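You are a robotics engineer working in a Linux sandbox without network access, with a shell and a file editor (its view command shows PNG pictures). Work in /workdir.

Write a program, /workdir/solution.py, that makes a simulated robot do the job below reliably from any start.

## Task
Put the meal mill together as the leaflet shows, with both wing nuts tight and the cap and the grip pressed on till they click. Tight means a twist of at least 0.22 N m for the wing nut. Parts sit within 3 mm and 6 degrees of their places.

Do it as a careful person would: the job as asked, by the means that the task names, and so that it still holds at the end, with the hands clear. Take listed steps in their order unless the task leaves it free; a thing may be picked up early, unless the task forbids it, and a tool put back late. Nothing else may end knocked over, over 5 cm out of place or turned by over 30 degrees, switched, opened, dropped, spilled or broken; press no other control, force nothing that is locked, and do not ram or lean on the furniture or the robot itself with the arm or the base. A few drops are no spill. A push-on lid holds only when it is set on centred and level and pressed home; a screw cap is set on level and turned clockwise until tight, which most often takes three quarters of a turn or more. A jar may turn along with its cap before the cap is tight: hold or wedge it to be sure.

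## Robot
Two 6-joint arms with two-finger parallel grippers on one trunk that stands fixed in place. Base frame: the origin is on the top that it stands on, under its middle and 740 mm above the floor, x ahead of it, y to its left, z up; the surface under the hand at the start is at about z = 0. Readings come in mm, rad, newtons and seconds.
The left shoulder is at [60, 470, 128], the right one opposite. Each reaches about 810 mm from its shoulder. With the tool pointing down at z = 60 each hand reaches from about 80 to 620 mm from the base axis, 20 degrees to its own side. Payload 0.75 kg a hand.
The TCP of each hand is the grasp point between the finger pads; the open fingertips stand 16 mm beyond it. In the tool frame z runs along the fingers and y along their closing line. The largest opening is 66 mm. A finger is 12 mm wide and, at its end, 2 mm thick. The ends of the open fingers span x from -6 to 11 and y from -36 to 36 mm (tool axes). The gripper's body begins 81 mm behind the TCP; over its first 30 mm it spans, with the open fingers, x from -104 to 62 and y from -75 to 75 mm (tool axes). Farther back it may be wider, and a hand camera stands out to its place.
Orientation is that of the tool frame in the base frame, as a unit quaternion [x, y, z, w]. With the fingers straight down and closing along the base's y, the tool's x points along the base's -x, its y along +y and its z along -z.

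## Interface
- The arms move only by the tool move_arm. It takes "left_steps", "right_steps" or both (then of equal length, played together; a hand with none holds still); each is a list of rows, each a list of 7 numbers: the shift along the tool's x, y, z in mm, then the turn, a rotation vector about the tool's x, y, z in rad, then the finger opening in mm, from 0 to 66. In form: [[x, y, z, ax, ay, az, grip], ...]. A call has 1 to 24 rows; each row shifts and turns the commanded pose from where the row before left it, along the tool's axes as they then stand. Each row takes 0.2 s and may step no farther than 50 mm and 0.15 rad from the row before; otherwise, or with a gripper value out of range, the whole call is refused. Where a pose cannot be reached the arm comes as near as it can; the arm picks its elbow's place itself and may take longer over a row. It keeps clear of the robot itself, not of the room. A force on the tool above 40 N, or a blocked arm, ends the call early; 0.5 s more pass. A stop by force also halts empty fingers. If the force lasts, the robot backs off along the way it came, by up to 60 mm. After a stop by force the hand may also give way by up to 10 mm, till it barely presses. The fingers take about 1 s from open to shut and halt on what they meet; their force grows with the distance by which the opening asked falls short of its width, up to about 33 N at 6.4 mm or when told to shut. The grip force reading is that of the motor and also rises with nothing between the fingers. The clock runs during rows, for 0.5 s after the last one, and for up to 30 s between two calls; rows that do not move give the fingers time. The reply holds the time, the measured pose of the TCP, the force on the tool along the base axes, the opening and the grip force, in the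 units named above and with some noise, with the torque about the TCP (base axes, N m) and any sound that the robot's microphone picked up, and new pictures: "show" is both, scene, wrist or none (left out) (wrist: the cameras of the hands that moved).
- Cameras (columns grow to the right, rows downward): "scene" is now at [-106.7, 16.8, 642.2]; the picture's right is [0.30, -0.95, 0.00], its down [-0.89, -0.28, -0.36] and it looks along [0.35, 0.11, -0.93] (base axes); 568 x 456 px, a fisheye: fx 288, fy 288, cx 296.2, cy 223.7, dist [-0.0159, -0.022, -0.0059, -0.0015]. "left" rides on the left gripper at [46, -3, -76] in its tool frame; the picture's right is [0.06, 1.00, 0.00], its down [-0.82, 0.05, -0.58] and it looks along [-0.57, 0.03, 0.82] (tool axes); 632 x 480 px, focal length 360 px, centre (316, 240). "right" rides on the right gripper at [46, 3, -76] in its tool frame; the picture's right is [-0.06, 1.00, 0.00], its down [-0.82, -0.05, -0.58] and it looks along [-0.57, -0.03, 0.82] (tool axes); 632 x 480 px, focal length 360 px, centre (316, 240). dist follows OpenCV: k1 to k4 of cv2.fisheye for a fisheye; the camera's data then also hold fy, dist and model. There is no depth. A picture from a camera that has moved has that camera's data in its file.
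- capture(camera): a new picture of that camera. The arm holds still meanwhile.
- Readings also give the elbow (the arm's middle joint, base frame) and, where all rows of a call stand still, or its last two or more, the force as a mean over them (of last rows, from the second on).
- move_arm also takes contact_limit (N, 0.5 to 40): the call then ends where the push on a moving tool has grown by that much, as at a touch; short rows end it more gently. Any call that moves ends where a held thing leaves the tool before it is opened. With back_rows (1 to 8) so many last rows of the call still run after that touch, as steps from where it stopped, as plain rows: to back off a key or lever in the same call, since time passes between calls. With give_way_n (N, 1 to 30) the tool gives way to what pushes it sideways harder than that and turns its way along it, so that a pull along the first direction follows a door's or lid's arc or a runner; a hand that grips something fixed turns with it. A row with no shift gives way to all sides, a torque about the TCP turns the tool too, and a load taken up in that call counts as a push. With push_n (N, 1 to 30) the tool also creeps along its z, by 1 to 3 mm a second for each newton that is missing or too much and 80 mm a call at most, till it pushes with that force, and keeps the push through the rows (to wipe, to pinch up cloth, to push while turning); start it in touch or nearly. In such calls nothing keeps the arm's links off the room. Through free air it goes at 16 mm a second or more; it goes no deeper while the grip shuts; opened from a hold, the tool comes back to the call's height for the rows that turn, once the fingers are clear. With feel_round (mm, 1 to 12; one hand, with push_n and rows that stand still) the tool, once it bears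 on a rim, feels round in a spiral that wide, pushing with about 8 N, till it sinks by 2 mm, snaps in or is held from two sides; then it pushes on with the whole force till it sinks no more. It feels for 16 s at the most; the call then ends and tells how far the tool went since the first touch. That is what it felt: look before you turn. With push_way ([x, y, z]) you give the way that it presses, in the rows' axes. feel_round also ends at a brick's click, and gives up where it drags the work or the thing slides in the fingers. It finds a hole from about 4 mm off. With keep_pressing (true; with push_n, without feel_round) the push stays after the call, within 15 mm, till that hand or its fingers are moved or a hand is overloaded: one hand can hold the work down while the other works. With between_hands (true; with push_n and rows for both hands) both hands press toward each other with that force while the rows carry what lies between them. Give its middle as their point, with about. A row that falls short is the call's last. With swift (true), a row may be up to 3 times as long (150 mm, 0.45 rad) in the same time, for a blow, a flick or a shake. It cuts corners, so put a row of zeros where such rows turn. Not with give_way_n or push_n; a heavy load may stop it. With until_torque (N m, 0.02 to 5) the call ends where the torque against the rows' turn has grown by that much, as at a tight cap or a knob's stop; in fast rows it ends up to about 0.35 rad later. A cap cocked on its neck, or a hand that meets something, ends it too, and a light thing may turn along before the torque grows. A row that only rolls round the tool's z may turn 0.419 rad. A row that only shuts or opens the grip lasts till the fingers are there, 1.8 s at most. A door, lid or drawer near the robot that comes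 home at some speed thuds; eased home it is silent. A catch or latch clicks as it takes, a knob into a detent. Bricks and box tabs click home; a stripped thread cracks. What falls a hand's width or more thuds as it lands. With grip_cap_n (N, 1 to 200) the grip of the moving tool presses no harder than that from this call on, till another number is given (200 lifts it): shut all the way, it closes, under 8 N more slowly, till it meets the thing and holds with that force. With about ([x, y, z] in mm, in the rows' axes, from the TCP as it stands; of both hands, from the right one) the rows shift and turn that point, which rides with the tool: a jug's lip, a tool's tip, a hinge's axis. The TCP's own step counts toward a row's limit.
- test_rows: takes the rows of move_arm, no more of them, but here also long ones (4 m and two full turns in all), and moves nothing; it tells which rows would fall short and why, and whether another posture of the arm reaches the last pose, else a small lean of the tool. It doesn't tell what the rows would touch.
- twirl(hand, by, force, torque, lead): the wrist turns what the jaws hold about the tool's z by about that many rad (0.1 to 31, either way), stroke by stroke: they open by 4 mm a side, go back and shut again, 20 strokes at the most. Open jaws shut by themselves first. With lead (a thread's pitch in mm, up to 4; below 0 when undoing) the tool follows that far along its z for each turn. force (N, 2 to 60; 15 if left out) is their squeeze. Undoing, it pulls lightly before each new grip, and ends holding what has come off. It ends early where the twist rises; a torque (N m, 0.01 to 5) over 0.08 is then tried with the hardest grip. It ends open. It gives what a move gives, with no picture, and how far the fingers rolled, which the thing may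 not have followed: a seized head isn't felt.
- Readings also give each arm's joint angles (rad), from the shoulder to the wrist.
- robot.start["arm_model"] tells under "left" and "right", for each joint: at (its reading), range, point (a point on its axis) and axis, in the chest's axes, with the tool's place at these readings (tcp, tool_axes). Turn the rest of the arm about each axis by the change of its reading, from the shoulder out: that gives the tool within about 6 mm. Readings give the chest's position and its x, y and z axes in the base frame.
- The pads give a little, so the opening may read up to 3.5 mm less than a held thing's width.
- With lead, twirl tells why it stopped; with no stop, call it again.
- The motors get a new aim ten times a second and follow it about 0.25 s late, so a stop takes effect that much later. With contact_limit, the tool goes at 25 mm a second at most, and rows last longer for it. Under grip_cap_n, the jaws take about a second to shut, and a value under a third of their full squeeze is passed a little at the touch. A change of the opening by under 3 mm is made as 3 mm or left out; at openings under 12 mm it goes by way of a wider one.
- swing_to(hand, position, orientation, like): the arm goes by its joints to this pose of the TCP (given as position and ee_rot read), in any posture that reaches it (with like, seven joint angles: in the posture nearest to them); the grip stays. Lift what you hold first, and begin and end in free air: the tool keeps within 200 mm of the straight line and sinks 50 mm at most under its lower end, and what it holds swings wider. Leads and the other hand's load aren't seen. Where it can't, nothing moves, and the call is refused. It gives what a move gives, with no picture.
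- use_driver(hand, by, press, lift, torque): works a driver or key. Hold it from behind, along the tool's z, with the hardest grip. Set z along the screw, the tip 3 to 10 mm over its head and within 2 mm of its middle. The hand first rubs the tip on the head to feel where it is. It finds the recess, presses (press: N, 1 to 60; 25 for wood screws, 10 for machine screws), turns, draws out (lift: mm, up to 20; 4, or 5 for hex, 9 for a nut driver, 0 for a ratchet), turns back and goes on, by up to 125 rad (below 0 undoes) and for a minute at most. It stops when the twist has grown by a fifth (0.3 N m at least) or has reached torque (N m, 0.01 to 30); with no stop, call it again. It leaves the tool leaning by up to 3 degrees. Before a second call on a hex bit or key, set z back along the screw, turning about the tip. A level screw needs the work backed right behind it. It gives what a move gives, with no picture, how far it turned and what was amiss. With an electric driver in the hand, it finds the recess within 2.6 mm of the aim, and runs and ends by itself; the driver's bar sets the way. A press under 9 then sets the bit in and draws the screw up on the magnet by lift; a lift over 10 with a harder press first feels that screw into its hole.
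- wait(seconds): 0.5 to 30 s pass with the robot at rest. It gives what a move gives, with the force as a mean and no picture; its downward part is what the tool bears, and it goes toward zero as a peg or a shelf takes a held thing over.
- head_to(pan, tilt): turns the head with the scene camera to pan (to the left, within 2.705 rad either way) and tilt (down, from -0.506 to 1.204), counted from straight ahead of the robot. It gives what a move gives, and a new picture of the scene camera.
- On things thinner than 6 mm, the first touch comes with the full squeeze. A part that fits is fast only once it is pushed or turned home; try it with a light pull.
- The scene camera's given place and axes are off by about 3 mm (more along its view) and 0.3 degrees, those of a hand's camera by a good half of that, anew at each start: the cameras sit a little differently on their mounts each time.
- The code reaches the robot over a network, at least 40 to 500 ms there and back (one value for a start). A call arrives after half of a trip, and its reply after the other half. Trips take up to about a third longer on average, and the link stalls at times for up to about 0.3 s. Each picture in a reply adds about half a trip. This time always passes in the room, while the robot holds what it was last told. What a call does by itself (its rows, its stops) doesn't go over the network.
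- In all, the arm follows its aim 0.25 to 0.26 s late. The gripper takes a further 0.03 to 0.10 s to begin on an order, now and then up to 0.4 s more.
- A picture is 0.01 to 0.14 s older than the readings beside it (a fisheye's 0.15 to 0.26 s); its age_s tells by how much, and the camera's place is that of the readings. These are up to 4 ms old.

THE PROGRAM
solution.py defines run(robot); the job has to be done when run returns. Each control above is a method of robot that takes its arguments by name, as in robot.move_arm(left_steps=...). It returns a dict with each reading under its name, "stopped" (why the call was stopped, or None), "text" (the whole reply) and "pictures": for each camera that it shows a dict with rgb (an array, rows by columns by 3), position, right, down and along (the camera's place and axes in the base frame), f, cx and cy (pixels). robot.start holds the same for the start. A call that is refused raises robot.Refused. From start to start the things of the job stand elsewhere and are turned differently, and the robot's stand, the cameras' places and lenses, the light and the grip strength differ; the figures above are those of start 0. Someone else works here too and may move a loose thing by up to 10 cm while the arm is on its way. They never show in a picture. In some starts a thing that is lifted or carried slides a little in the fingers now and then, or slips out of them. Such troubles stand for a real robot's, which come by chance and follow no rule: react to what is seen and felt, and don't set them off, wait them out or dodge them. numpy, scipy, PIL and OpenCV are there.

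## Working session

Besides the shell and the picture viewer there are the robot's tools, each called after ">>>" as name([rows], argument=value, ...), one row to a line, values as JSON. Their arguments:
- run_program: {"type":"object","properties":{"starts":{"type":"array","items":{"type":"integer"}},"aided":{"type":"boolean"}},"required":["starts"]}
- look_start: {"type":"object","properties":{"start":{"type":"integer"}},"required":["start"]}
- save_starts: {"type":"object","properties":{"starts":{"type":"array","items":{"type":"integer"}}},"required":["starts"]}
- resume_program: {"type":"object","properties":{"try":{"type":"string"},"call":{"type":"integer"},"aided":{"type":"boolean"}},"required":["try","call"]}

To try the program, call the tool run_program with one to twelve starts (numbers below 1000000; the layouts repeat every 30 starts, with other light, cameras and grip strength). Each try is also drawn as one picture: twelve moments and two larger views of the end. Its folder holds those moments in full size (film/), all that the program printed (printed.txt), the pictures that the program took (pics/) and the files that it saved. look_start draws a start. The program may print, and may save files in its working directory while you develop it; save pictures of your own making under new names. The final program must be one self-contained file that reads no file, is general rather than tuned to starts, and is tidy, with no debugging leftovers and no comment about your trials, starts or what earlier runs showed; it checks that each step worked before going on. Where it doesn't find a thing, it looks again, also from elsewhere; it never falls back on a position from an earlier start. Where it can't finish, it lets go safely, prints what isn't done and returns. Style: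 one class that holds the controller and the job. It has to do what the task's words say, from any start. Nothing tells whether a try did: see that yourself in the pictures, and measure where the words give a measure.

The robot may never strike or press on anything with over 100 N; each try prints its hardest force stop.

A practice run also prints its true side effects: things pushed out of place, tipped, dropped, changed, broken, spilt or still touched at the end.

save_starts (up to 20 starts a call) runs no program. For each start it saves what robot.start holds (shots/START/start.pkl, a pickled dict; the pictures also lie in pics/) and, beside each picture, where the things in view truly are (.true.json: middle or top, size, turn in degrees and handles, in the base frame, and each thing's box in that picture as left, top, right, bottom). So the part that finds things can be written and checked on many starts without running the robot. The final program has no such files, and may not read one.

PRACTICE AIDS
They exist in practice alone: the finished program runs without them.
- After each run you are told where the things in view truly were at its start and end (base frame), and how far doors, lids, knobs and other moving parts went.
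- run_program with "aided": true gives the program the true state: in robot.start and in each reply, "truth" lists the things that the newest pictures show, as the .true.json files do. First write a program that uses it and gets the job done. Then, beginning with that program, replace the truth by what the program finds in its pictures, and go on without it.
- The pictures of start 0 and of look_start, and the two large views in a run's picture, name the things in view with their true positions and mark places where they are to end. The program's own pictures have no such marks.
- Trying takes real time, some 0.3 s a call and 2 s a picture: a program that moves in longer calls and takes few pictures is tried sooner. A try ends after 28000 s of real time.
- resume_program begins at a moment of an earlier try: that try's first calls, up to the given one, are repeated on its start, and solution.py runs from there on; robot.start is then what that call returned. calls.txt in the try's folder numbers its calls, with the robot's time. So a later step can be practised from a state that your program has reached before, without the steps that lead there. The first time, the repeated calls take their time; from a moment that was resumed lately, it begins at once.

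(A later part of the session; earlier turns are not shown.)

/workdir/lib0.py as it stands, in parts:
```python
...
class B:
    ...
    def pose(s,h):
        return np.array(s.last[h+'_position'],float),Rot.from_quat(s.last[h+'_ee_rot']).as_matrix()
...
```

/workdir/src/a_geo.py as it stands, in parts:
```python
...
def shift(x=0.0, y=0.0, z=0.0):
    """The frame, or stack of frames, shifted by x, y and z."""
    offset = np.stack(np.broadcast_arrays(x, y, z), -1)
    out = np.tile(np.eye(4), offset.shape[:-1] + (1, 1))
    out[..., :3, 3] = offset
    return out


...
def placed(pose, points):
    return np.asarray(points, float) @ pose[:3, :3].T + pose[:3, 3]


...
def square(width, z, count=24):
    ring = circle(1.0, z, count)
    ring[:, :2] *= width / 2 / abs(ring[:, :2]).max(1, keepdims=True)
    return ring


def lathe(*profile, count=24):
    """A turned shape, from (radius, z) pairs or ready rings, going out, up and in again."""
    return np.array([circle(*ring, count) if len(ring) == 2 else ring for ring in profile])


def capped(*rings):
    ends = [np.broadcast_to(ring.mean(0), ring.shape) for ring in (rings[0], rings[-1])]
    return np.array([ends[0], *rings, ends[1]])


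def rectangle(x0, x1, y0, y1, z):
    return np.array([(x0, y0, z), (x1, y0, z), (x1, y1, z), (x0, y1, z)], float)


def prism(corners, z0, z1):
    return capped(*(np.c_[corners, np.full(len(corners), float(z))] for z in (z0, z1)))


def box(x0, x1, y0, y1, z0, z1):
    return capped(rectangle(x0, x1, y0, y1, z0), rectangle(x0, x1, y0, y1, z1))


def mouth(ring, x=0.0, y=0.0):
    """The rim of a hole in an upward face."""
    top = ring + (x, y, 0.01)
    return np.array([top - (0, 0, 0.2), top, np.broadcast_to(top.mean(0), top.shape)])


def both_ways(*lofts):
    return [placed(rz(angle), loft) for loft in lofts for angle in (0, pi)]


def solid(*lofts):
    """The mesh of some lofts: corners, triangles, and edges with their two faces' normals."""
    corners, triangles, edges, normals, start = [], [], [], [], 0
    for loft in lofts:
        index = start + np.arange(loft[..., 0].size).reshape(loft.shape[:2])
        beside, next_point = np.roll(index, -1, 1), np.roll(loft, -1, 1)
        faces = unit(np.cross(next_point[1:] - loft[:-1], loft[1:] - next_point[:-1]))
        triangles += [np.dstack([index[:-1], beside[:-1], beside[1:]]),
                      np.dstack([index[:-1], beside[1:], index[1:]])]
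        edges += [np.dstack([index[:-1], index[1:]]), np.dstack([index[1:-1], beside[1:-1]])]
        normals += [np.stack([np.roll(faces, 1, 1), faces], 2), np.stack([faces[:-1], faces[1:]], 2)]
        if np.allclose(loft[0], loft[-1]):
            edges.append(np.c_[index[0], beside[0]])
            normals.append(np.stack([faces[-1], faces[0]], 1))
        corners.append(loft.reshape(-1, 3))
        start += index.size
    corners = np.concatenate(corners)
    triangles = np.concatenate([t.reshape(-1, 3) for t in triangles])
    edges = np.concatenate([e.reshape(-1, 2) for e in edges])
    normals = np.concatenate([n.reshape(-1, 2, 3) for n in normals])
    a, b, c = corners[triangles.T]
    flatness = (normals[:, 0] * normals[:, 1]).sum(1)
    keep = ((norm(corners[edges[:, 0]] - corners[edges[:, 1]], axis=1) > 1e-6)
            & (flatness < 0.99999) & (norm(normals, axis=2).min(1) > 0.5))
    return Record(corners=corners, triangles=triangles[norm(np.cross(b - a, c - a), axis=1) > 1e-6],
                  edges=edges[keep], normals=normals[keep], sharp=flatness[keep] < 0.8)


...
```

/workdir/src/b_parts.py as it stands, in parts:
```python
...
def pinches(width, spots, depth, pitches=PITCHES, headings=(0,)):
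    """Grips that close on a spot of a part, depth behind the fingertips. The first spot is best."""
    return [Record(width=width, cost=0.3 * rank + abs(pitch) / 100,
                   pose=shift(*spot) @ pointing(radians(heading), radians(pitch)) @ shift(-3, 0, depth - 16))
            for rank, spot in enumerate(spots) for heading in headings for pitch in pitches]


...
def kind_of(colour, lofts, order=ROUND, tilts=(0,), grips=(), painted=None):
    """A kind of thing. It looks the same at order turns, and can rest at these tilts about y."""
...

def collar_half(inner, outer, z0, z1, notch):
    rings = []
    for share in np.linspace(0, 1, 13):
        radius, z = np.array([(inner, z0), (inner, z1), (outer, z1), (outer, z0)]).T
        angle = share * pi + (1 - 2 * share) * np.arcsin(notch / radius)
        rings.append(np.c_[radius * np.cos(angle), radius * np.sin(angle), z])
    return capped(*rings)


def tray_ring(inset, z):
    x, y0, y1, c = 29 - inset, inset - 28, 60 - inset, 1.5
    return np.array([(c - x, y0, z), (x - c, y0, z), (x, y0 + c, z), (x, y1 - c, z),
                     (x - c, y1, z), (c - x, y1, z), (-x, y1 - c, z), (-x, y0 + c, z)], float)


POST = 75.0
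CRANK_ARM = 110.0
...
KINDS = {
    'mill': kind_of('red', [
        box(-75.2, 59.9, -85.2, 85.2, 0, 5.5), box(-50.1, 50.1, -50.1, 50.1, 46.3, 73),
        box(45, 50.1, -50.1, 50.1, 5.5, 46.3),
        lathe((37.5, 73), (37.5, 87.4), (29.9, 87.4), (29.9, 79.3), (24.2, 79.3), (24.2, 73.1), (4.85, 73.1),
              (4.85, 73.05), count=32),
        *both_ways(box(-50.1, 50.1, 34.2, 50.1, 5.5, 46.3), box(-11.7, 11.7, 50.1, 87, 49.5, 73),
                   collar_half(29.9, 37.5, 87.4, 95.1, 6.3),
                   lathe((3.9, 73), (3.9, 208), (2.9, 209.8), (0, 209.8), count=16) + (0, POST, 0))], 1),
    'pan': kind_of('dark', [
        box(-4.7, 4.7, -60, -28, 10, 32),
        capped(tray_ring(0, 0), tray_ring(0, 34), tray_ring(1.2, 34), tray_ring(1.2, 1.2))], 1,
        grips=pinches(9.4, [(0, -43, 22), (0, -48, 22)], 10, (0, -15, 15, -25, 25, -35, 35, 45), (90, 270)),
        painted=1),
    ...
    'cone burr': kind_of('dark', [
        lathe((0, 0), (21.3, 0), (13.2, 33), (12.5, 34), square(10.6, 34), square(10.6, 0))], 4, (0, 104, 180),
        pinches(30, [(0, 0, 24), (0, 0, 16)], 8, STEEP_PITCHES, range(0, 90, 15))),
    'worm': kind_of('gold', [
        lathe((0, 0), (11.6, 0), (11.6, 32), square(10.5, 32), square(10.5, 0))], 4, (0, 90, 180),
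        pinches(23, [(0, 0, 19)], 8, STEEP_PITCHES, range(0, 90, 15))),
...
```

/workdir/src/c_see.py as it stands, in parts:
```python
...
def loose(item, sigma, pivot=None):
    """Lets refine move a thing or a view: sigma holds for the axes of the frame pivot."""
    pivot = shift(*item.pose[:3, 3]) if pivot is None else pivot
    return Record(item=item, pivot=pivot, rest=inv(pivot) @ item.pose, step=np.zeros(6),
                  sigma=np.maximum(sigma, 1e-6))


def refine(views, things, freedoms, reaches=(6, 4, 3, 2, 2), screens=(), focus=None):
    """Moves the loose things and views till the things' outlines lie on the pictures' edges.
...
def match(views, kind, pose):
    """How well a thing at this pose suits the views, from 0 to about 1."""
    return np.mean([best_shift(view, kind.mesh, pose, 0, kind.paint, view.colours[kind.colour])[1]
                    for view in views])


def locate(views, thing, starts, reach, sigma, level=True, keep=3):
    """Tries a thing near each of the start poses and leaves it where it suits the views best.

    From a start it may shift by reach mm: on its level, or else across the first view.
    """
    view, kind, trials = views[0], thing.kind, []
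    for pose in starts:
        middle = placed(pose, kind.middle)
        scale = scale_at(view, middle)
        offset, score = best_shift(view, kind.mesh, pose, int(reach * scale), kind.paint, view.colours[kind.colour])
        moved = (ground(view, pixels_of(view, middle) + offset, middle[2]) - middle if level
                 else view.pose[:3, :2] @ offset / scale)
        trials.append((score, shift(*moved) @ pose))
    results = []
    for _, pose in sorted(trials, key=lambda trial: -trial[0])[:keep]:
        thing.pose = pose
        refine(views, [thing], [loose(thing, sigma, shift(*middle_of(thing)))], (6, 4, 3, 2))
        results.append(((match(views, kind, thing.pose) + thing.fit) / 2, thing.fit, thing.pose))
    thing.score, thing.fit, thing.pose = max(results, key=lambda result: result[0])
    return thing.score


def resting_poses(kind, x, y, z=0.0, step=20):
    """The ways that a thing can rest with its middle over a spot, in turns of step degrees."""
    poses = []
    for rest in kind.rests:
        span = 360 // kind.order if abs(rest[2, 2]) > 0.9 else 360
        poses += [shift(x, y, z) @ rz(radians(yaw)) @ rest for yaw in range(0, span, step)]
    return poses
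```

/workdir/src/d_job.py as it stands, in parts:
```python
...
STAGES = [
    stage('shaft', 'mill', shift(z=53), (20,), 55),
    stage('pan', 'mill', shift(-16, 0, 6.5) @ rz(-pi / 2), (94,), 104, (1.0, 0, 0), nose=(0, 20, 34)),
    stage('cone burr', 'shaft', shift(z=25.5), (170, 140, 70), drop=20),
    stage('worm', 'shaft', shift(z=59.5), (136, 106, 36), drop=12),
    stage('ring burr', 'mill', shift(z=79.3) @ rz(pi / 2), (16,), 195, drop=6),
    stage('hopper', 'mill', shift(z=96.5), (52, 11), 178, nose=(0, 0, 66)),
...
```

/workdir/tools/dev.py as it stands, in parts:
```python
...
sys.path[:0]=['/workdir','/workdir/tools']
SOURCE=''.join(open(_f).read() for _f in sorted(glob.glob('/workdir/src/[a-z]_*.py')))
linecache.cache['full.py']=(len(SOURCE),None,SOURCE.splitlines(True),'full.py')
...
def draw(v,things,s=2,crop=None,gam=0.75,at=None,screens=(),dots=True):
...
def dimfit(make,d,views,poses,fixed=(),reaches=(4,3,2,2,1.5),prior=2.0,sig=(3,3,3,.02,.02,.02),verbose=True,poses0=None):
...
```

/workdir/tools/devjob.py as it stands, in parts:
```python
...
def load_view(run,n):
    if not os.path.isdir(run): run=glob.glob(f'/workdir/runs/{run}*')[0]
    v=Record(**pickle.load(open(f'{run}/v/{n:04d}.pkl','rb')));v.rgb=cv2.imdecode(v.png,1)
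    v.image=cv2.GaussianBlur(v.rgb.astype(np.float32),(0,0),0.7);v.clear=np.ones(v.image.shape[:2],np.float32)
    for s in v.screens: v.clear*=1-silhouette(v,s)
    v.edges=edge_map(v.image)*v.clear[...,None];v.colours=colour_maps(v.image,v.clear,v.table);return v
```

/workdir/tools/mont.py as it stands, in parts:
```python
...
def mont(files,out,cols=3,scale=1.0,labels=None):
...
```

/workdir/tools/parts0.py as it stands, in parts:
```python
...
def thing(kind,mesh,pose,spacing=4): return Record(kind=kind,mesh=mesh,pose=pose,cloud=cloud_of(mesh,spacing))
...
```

View /workdir/view/a.png

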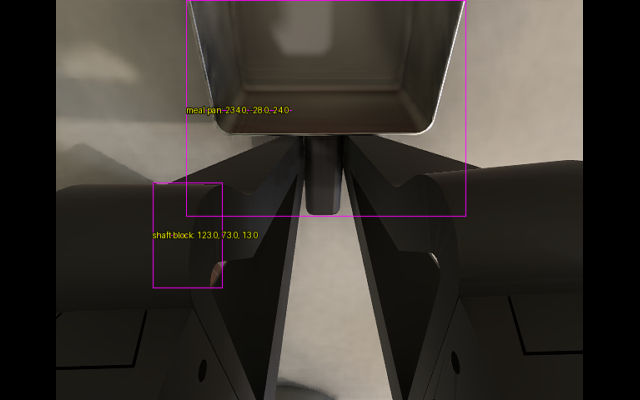

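```bash
cd /workdir && python - <<'E'
import sys;sys.path[:0]=['tools']
from devjob import *
v=load_view('016',110);M=[p for n,p,s in v.after if n=='mill'][0];m=Record(kind=KINDS['mill'],pose=M)
refine([v],[m],[loose(v,(30,30,30,.2,.2,.2),M@shift(z=70))],(5,3,2,2))
a=draw(v,[m],4.5,(1600,900),0.6,at=placed(M,(-50,0,35)),dots=False)
cv2.imwrite('view/a.png',a)
E
```

```text
(no output)
```

View /workdir/view/a.png

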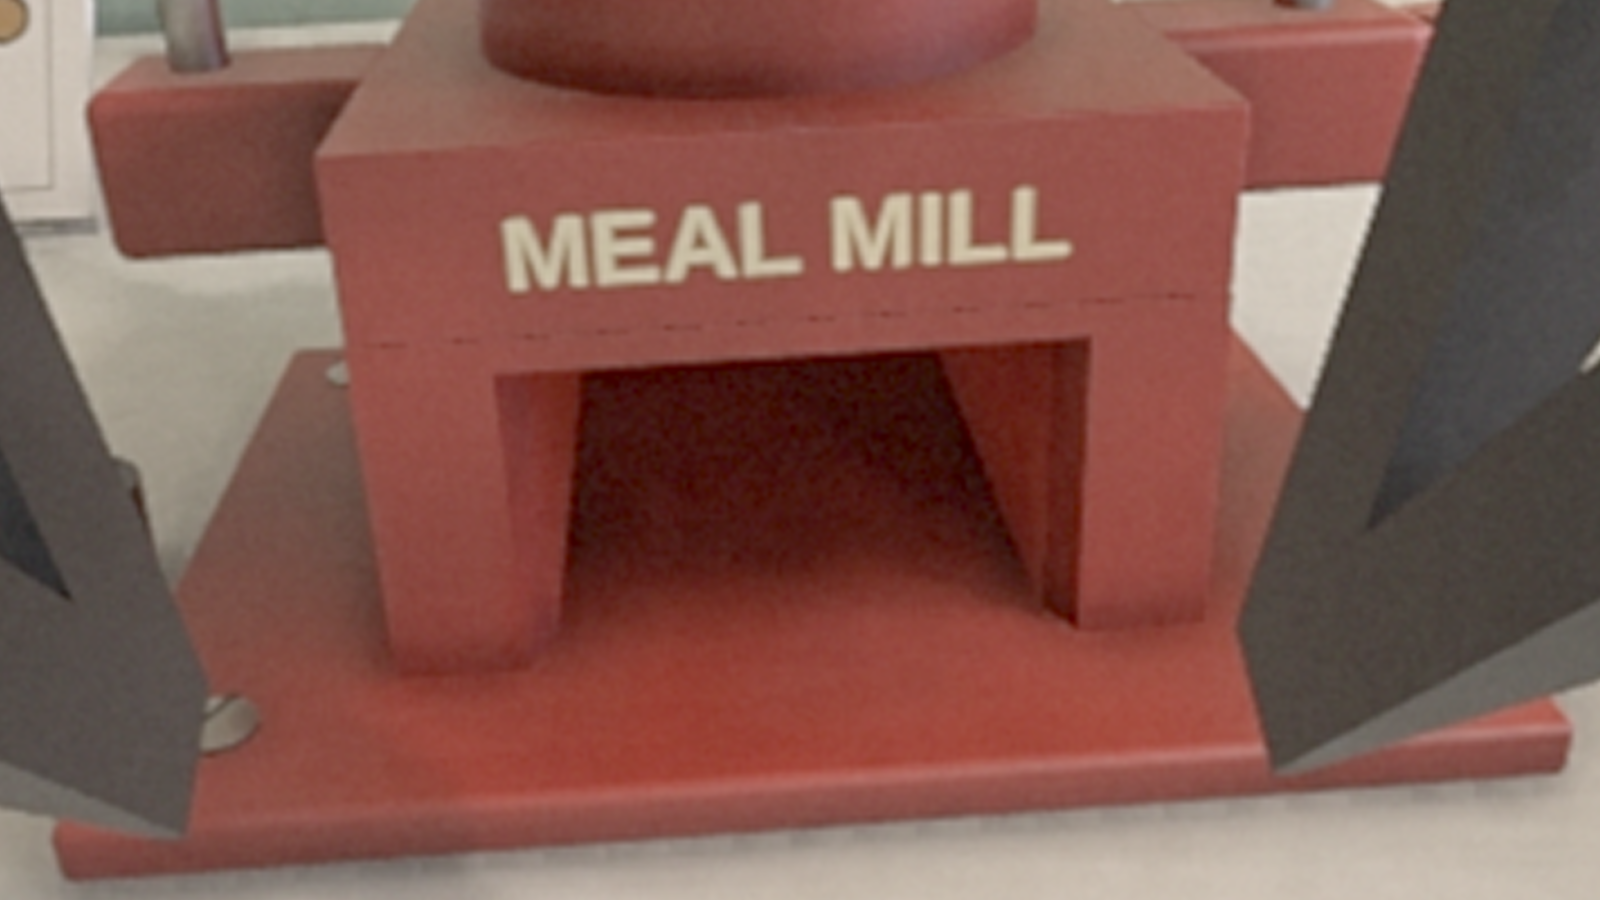

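```bash
cd /workdir && python - <<'E'
def sub(f,a,b):
    s=open(f).read();assert a in s,(f,a);open(f,'w').write(s.replace(a,b,1))
sub('src/a_geo.py','''def mouth(ring''','''def octagon(x0, x1, y0, y1, z, cut):
    return np.array([(x0 + cut, y0, z), (x1 - cut, y0, z), (x1, y0 + cut, z), (x1, y1 - cut, z),
                     (x1 - cut, y1, z), (x0 + cut, y1, z), (x0, y1 - cut, z), (x0, y0 + cut, z)], float)


def soft_box(x0, x1, y0, y1, z0, z1, cut):
    """A box with rounded edges."""
    return capped(*(octagon(x0 + inset, x1 - inset, y0 + inset, y1 - inset, z, cut - 0.6 * inset)
                    for inset, z in ((cut, z0), (0, z0 + cut), (0, z1 - cut), (cut, z1))))


def mouth(ring''')
sub('src/a_geo.py','flatness[keep] < 0.8','flatness[keep] < 0.65')
E
cat > tools/mill4.py <<'E'
from devjob import *
def make(d):
    leg=prism([(-d.b,d.mo),(-d.b+d.le,d.mi),(d.b,d.mi),(d.b,d.b),(-d.b,d.b)],8,d.st)
    leg2=prism([(-d.b,-d.b),(d.b,-d.b),(d.b,-d.mi),(-d.b+d.le,-d.mi),(-d.b,-d.mo)],8,d.st)
    return solid(soft_box(-d.px0,d.px1,-d.py,d.py,0,8,d.pc),box(-d.b,d.b,-d.b,d.b,d.st,d.bt),leg,leg2,box(40,d.b,-d.mi,d.mi,8,d.st),
        lathe((d.ro,d.bt),(d.ro,d.nz),(d.ri,d.nz),(d.ri,d.sz),(d.r2,d.sz),(d.r2,d.fz),(d.rh,d.fz),(d.rh,d.fz-.05),count=32),
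        *[lathe((d.sr,8),(d.sr,8.6),(0,9.5),count=12)+(x,y,0) for x in (-d.sx0,d.sx1) for y in (-d.sy,d.sy)],
        *both_ways(soft_box(-d.ax,d.ax,45,d.ay,d.a0,d.a1,d.ac),collar_half(d.ri,d.ro,d.nz,d.ct,d.nw),lathe((d.pr,d.a1),(d.pr,d.pt-1.8),(d.pr-1,d.pt),(0,d.pt),count=16)+(0,d.post,0)))
d=dict(b=50,mo=34.2,mi=30.5,le=8,st=45.5,px0=75.5,px1=60.2,py=85.4,pc=1.2,bt=72,ro=37.5,ri=29.9,nz=86.4,sz=78.3,r2=24.2,fz=72.2,rh=4.85,ax=12,ay=87,a0=48,a1=72,ac=1.5,ct=94.1,nw=6.3,pr=3.9,pt=208.8,post=75,sr=4.5,sx0=62,sx1=48,sy=72)
V=[];P=[]
for run,ns in (('014',None),('013',None),('016',[110])):
    R=glob.glob(f'runs/{run}*')[0]
    for f in sorted(glob.glob(R+'/v/*.pkl')):
        n=int(f[-8:-4])
        if (ns and n not in ns) or (not ns and n>91): continue
        v=load_view(R,n)
        if v.camera=='scene' or v.tag=='survey': continue
        M=[p for n_,p,s in v.after if n_=='mill'][0];m=Record(kind=KINDS['mill'],pose=M)
        refine([v],[m],[loose(v,(30,30,30,.2,.2,.2),M@shift(z=70))],(12,8,5,3,2,2))
        if m.fit>0.4 and m.count>300: V.append(v);P.append(M@shift(z=1))
print(len(V))
if __name__=='__main__':
  for k in range(2): d,P=dimfit(make,d,V,P,fixed=('post',),reaches=(5,3,2,1.5),verbose=k)
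  v=V[-1];a=draw(v,[Record(kind=Record(mesh=make(Record(**d))),pose=P[-1])],3,(1100,800),0.6,at=placed(P[-1],(-50,0,55)))
  i=np.argsort([norm(v.pose[:3,3]-P[0][:3,3])-v.pose[2,3]*.6 for v in V])[2];v=V[i]
  b=draw(v,[Record(kind=Record(mesh=make(Record(**d))),pose=P[i])],3,(800,800),0.6,at=placed(P[-1],(0,0,55)));cv2.imwrite('view/a.png',np.hstack([a,b]))
E
time python tools/mill4.py
```

```text
39
b=50.33(0.02) mo=34.02(0.08) mi=31.08(0.10) le=8.52(1.29) st=47.14(0.08) px0=74.80(0.04) px1=59.77(0.05) py=84.76(0.04) pc=0.06(0.02) bt=73.73(0.07) ro=37.59(0.02) ri=29.47(0.02) nz=95.87(0.07) sz=81.17(0.11) r2=23.85(0.04) fz=74.90(0.11) rh=4.64(0.05) ax=12.72(0.05) ay=87.05(0.07) a0=48.33(0.19) a1=73.42(0.11) ac=2.08(0.14) ct=96.03(0.07) nw=6.04(0.04) pr=3.77(0.02) pt=210.09(0.14) sr=5.10(0.04) sx0=58.60(0.08) sx1=44.44(0.09) sy=70.62(0.06)
fit [0.74 0.81 0.75 0.75 0.74 0.78 0.69 0.76 0.74 0.74 0.73 0.75 0.75 0.74 0.77 0.81 0.67 0.67 0.67 0.6  0.72 0.77 0.77 0.75 0.74 0.74 0.68 0.77 0.74 0.76 0.73 0.74 0.75 0.72 0.78 0.81 0.69 0.66 0.68]
real	0m21.323s
user	0m28.386s
sys	0m0.712s
```

View /workdir/view/a.png

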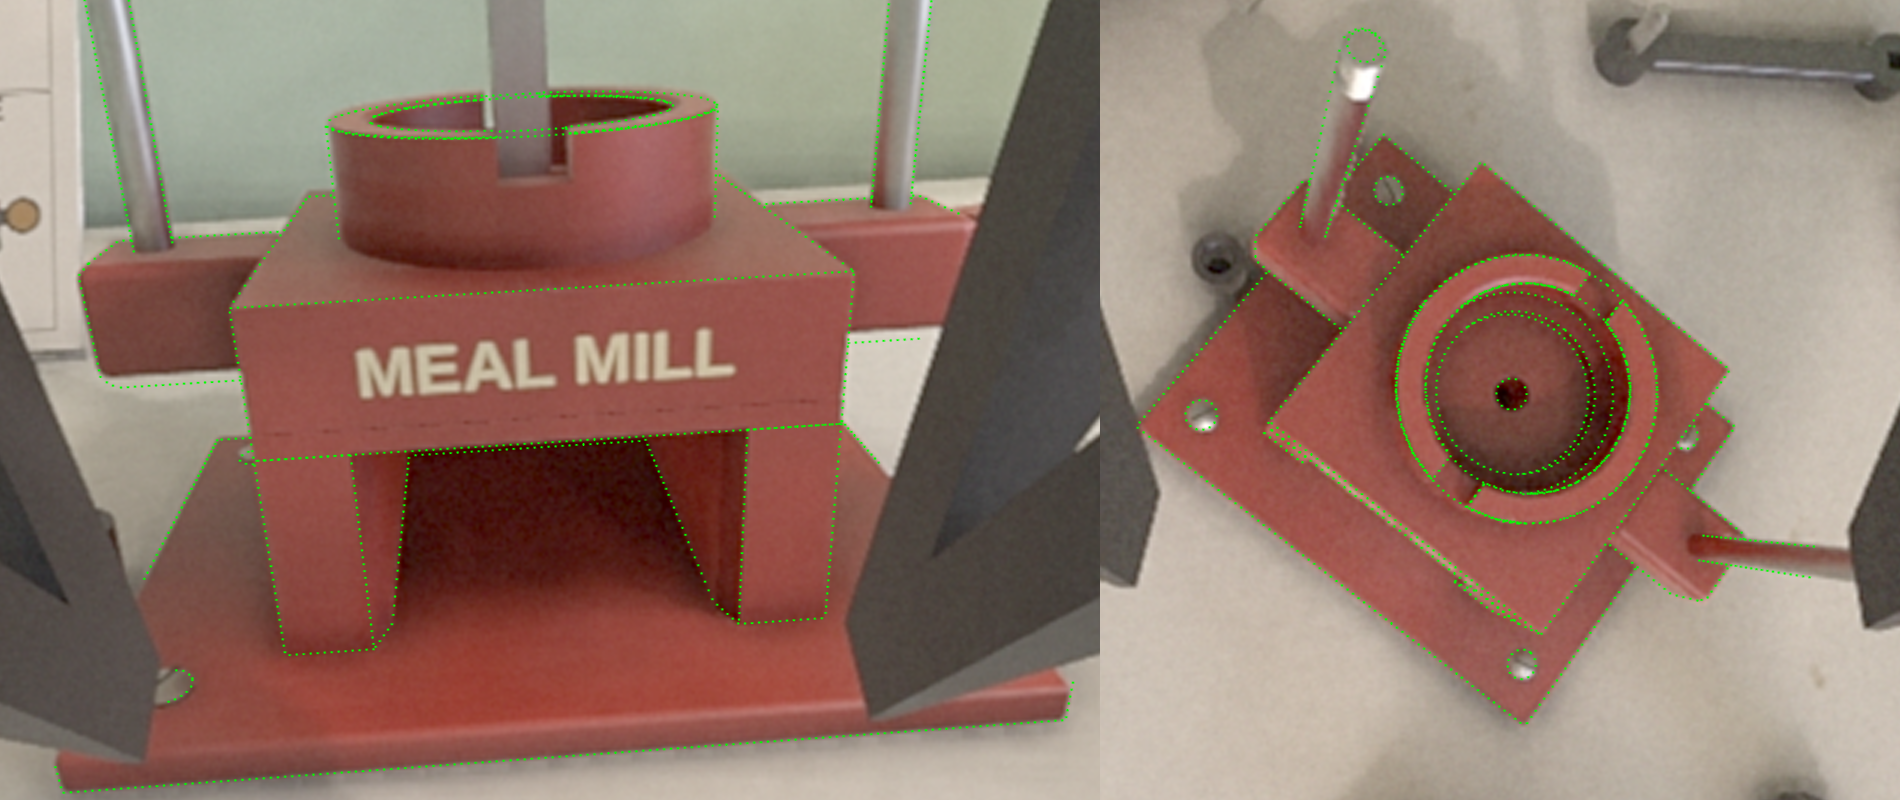

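```bash
cd /workdir && cat > tools/ed.py <<'E'
def sub(f,a,b):
    f='/workdir/src/'+f+'.py' if '.' not in f else '/workdir/'+f
    s=open(f).read();assert s.count(a)>=1,(f,a);open(f,'w').write(s.replace(a,b,1))
def cut(f,a,b,new=''):
    "replace from the start of a up to the start of b"
    f='/workdir/src/'+f+'.py' if '.' not in f else '/workdir/'+f
    s=open(f).read();i=s.index(a);j=s.index(b,i) if b else len(s);open(f,'w').write(s[:i]+new+s[j:])
E
cd tools && python - <<'E'
from ed import *
cut('b_parts','def collar_half','POST = 75',"""def tray_ring(inset, z):
    return octagon(inset - 29, 29 - inset, inset - 28, 60 - inset, z, 2.0)


""")
cut('b_parts',"    'mill': kind_of","    'pan':","""    'mill': kind_of('red', [
        box(-74.8, 59.8, -84.8, 84.8, 0, 8), box(-50.2, 50.2, -50.2, 50.2, 47, 73.9), box(40, 50.2, -31, 31, 8, 47),
        prism(LEG, 8, 47)[:-1], prism(LEG[::-1] * (1, -1), 8, 47)[:-1],
        lathe((37.6, 74), (37.6, 96), (29.5, 96), (29.5, 81), (23.9, 81), (23.9, 74.6), (4.7, 74.6), (4.7, 74.5),
              count=32),
        *(lathe((5, 8), (5, 8.6), (0, 9.5), count=12) + (x, y, 0) for x in (-58.6, 44.4) for y in (-70.6, 70.6)),
        *both_ways(soft_box(-12.2, 12.2, 46, 87, 50.2, 73.7, 1.6), mouth(rectangle(29.2, 37.3, -6, 6, 96)),
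                   lathe((3.85, 74), (3.85, 208.2), (2.9, 210), (0, 210), count=16) + (0, POST, 0))], 1),
""")
sub('b_parts',"WING = ","LEG = np.array([(-50.2, 34), (-42, 30.8), (50.2, 30.8), (50.2, 50.2), (-50.2, 50.2)])\nWING = ")
sub('b_parts',"box(-4.7, 4.7, -60, -28, 10, 32)","soft_box(-6, 6, -60, -24, 10, 32, 1.4)")
sub('b_parts',"grips=pinches(9.4,","grips=pinches(12,")
sub('b_parts',"lathe((0, 0), (21.3, 0), (13.2, 33), (12.5, 34), square(10.6, 34), square(10.6, 0))","lathe(square(11, 0), (21.3, 0), (12.9, 34), square(11, 34), square(11, 0))")
sub('b_parts',"lathe((0, 0), (11.6, 0), (11.6, 32), square(10.5, 32), square(10.5, 0))","lathe(square(10.5, 0), (11.6, 0), (11.6, 32), square(10.5, 32), square(10.5, 0))")
sub('d_job',"shift(z=53), (20,), 55)","shift(z=52), (22,), 57)")
sub('d_job',"shift(-16, 0, 6.5) @ rz(-pi / 2), (94,), 104,","shift(-22, 0, 8.5) @ rz(-pi / 2), (88,), 100,")
sub('d_job',"shift(z=79.3)","shift(z=80.5)")
E
cd .. && python - <<'E'
import sys;sys.path[:0]=['tools']
from devjob import *
v=load_view('014',138);P=[p for n,p,s in v.before if n=='cone burr'][0];K=KINDS['cone burr'];ims=[]
for st in ([P],*[[p for p in resting_poses(K,*P[:2,3],step=20) if abs(p[2,2]-c)<.3] for c in (1,-1,-.25)]):
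    t=Record(kind=K,pose=P);locate([v],t,st,14,(5,5,.5,.002,.002,.2));print(len(st),t.score,t.fit,t.hits,t.count,match([v],K,t.pose));ims.append(draw(v,[t],4,400))
mont(ims,'view/a.png',4)
E
```

```text
1 0.5583164691925049 0.68478346 120.52189 176 0.43184947967529297
5 0.5543588399887085 0.67812705 81.93168 177 0.4305906295776367
5 0.252033069729805 0.1253277 16.552555 153 0.3787384331226349
18 0.31908582150936127 0.27141705 19.565643 99 0.36675459146499634
```

View /workdir/view/a.png

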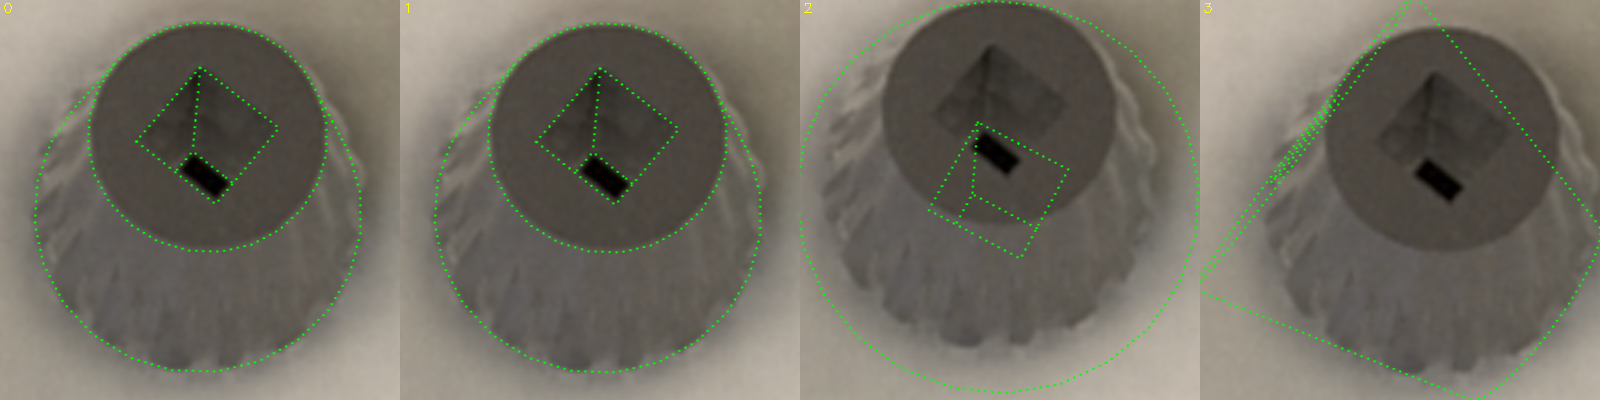

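```bash
cd /workdir/tools && python - <<'E'
from ed import *
sub('c_see',"level=True, keep=3):","level=True, keep=2):")
sub('c_see',"""    results = []
    for _, pose in sorted(trials, key=lambda trial: -trial[0])[:keep]:
        thing.pose = pose
""","""    results, tilts = [], []
    for _, pose in sorted(trials, key=lambda trial: -trial[0]):
        if sum(abs(tilt - pose[2, 2]) < 0.5 for tilt in tilts) >= keep:
            continue
        thing.pose = pose
        tilts.append(pose[2, 2])
""")
E
cd ..; echo '{"last":9}' > cfg.json
```

```text
(no output)
```

>>> run_program(starts=[2])

```text
start 2: the program ran to its end; ended at 766 s after 419 calls; force stops 1, the hardest at 40 N; side effects: none; picture: runs/018_start2/film.png
truly, at the start (base frame, mm): meal pan middle [374.0, -295.0, 17.0], turned 5.0 degrees; mill shaft middle [153.0, 100.0, 104.0], turned -91.0 degrees; cone burr middle [289.0, -160.0, 17.0], turned 64.0 degrees; ring burr middle [281.0, -493.0, 14.0], turned -116.0 degrees; feed worm middle [178.0, -109.0, 16.0], turned -47.0 degrees; hopper middle [381.0, 141.0, 33.0], turned 96.0 degrees; spacer middle [156.0, 371.0, 10.0], turned 125.0 degrees; spacer middle [148.0, -46.0, 10.0], turned 133.0 degrees; bridge middle [460.0, -250.0, 17.0], turned -90.0 degrees; bush middle [483.0, 75.0, 11.0], turned 11.0 degrees; setting ring middle [526.0, -74.0, 7.0], turned 142.0 degrees; crank middle [520.0, -275.0, 23.0], turned 87.0 degrees; wing nut middle [243.0, -10.0, 8.0], turned 158.0 degrees; wing nut middle [446.0, 353.0, 8.0], turned 113.0 degrees; crank grip middle [375.0, 278.0, 15.0], turned 19.0 degrees; shaft cap middle [279.0, -353.0, 10.0], turned 19.0 degrees
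truly, at the end (base frame, mm): meal pan middle [228.0, -35.0, 27.0], turned -90.0 degrees; mill shaft middle [336.0, -34.0, 150.0], turned -164.0 degrees; cone burr middle [338.0, -32.0, 97.0], turned 17.0 degrees; ring burr middle [281.0, -493.0, 14.0], turned -116.0 degrees; feed worm middle [337.0, -33.0, 130.0], turned -164.0 degrees; hopper middle [381.0, 141.0, 33.0], turned 96.0 degrees; spacer middle [156.0, 371.0, 10.0], turned 125.0 degrees; spacer middle [148.0, -46.0, 10.0], turned 133.0 degrees; bridge middle [460.0, -250.0, 17.0], turned -90.0 degrees; bush middle [483.0, 75.0, 11.0], turned 11.0 degrees; setting ring middle [526.0, -74.0, 7.0], turned 142.0 degrees; crank middle [520.0, -275.0, 23.0], turned 87.0 degrees; wing nut middle [446.0, 353.0, 8.0], turned 113.0 degrees; crank grip middle [375.0, 278.0, 15.0], turned 19.0 degrees; shaft cap middle [279.0, -353.0, 10.0], turned 19.0 degrees; bridge rest middle [460.0, -250.0, 6.0], turned -90.0 degrees
```

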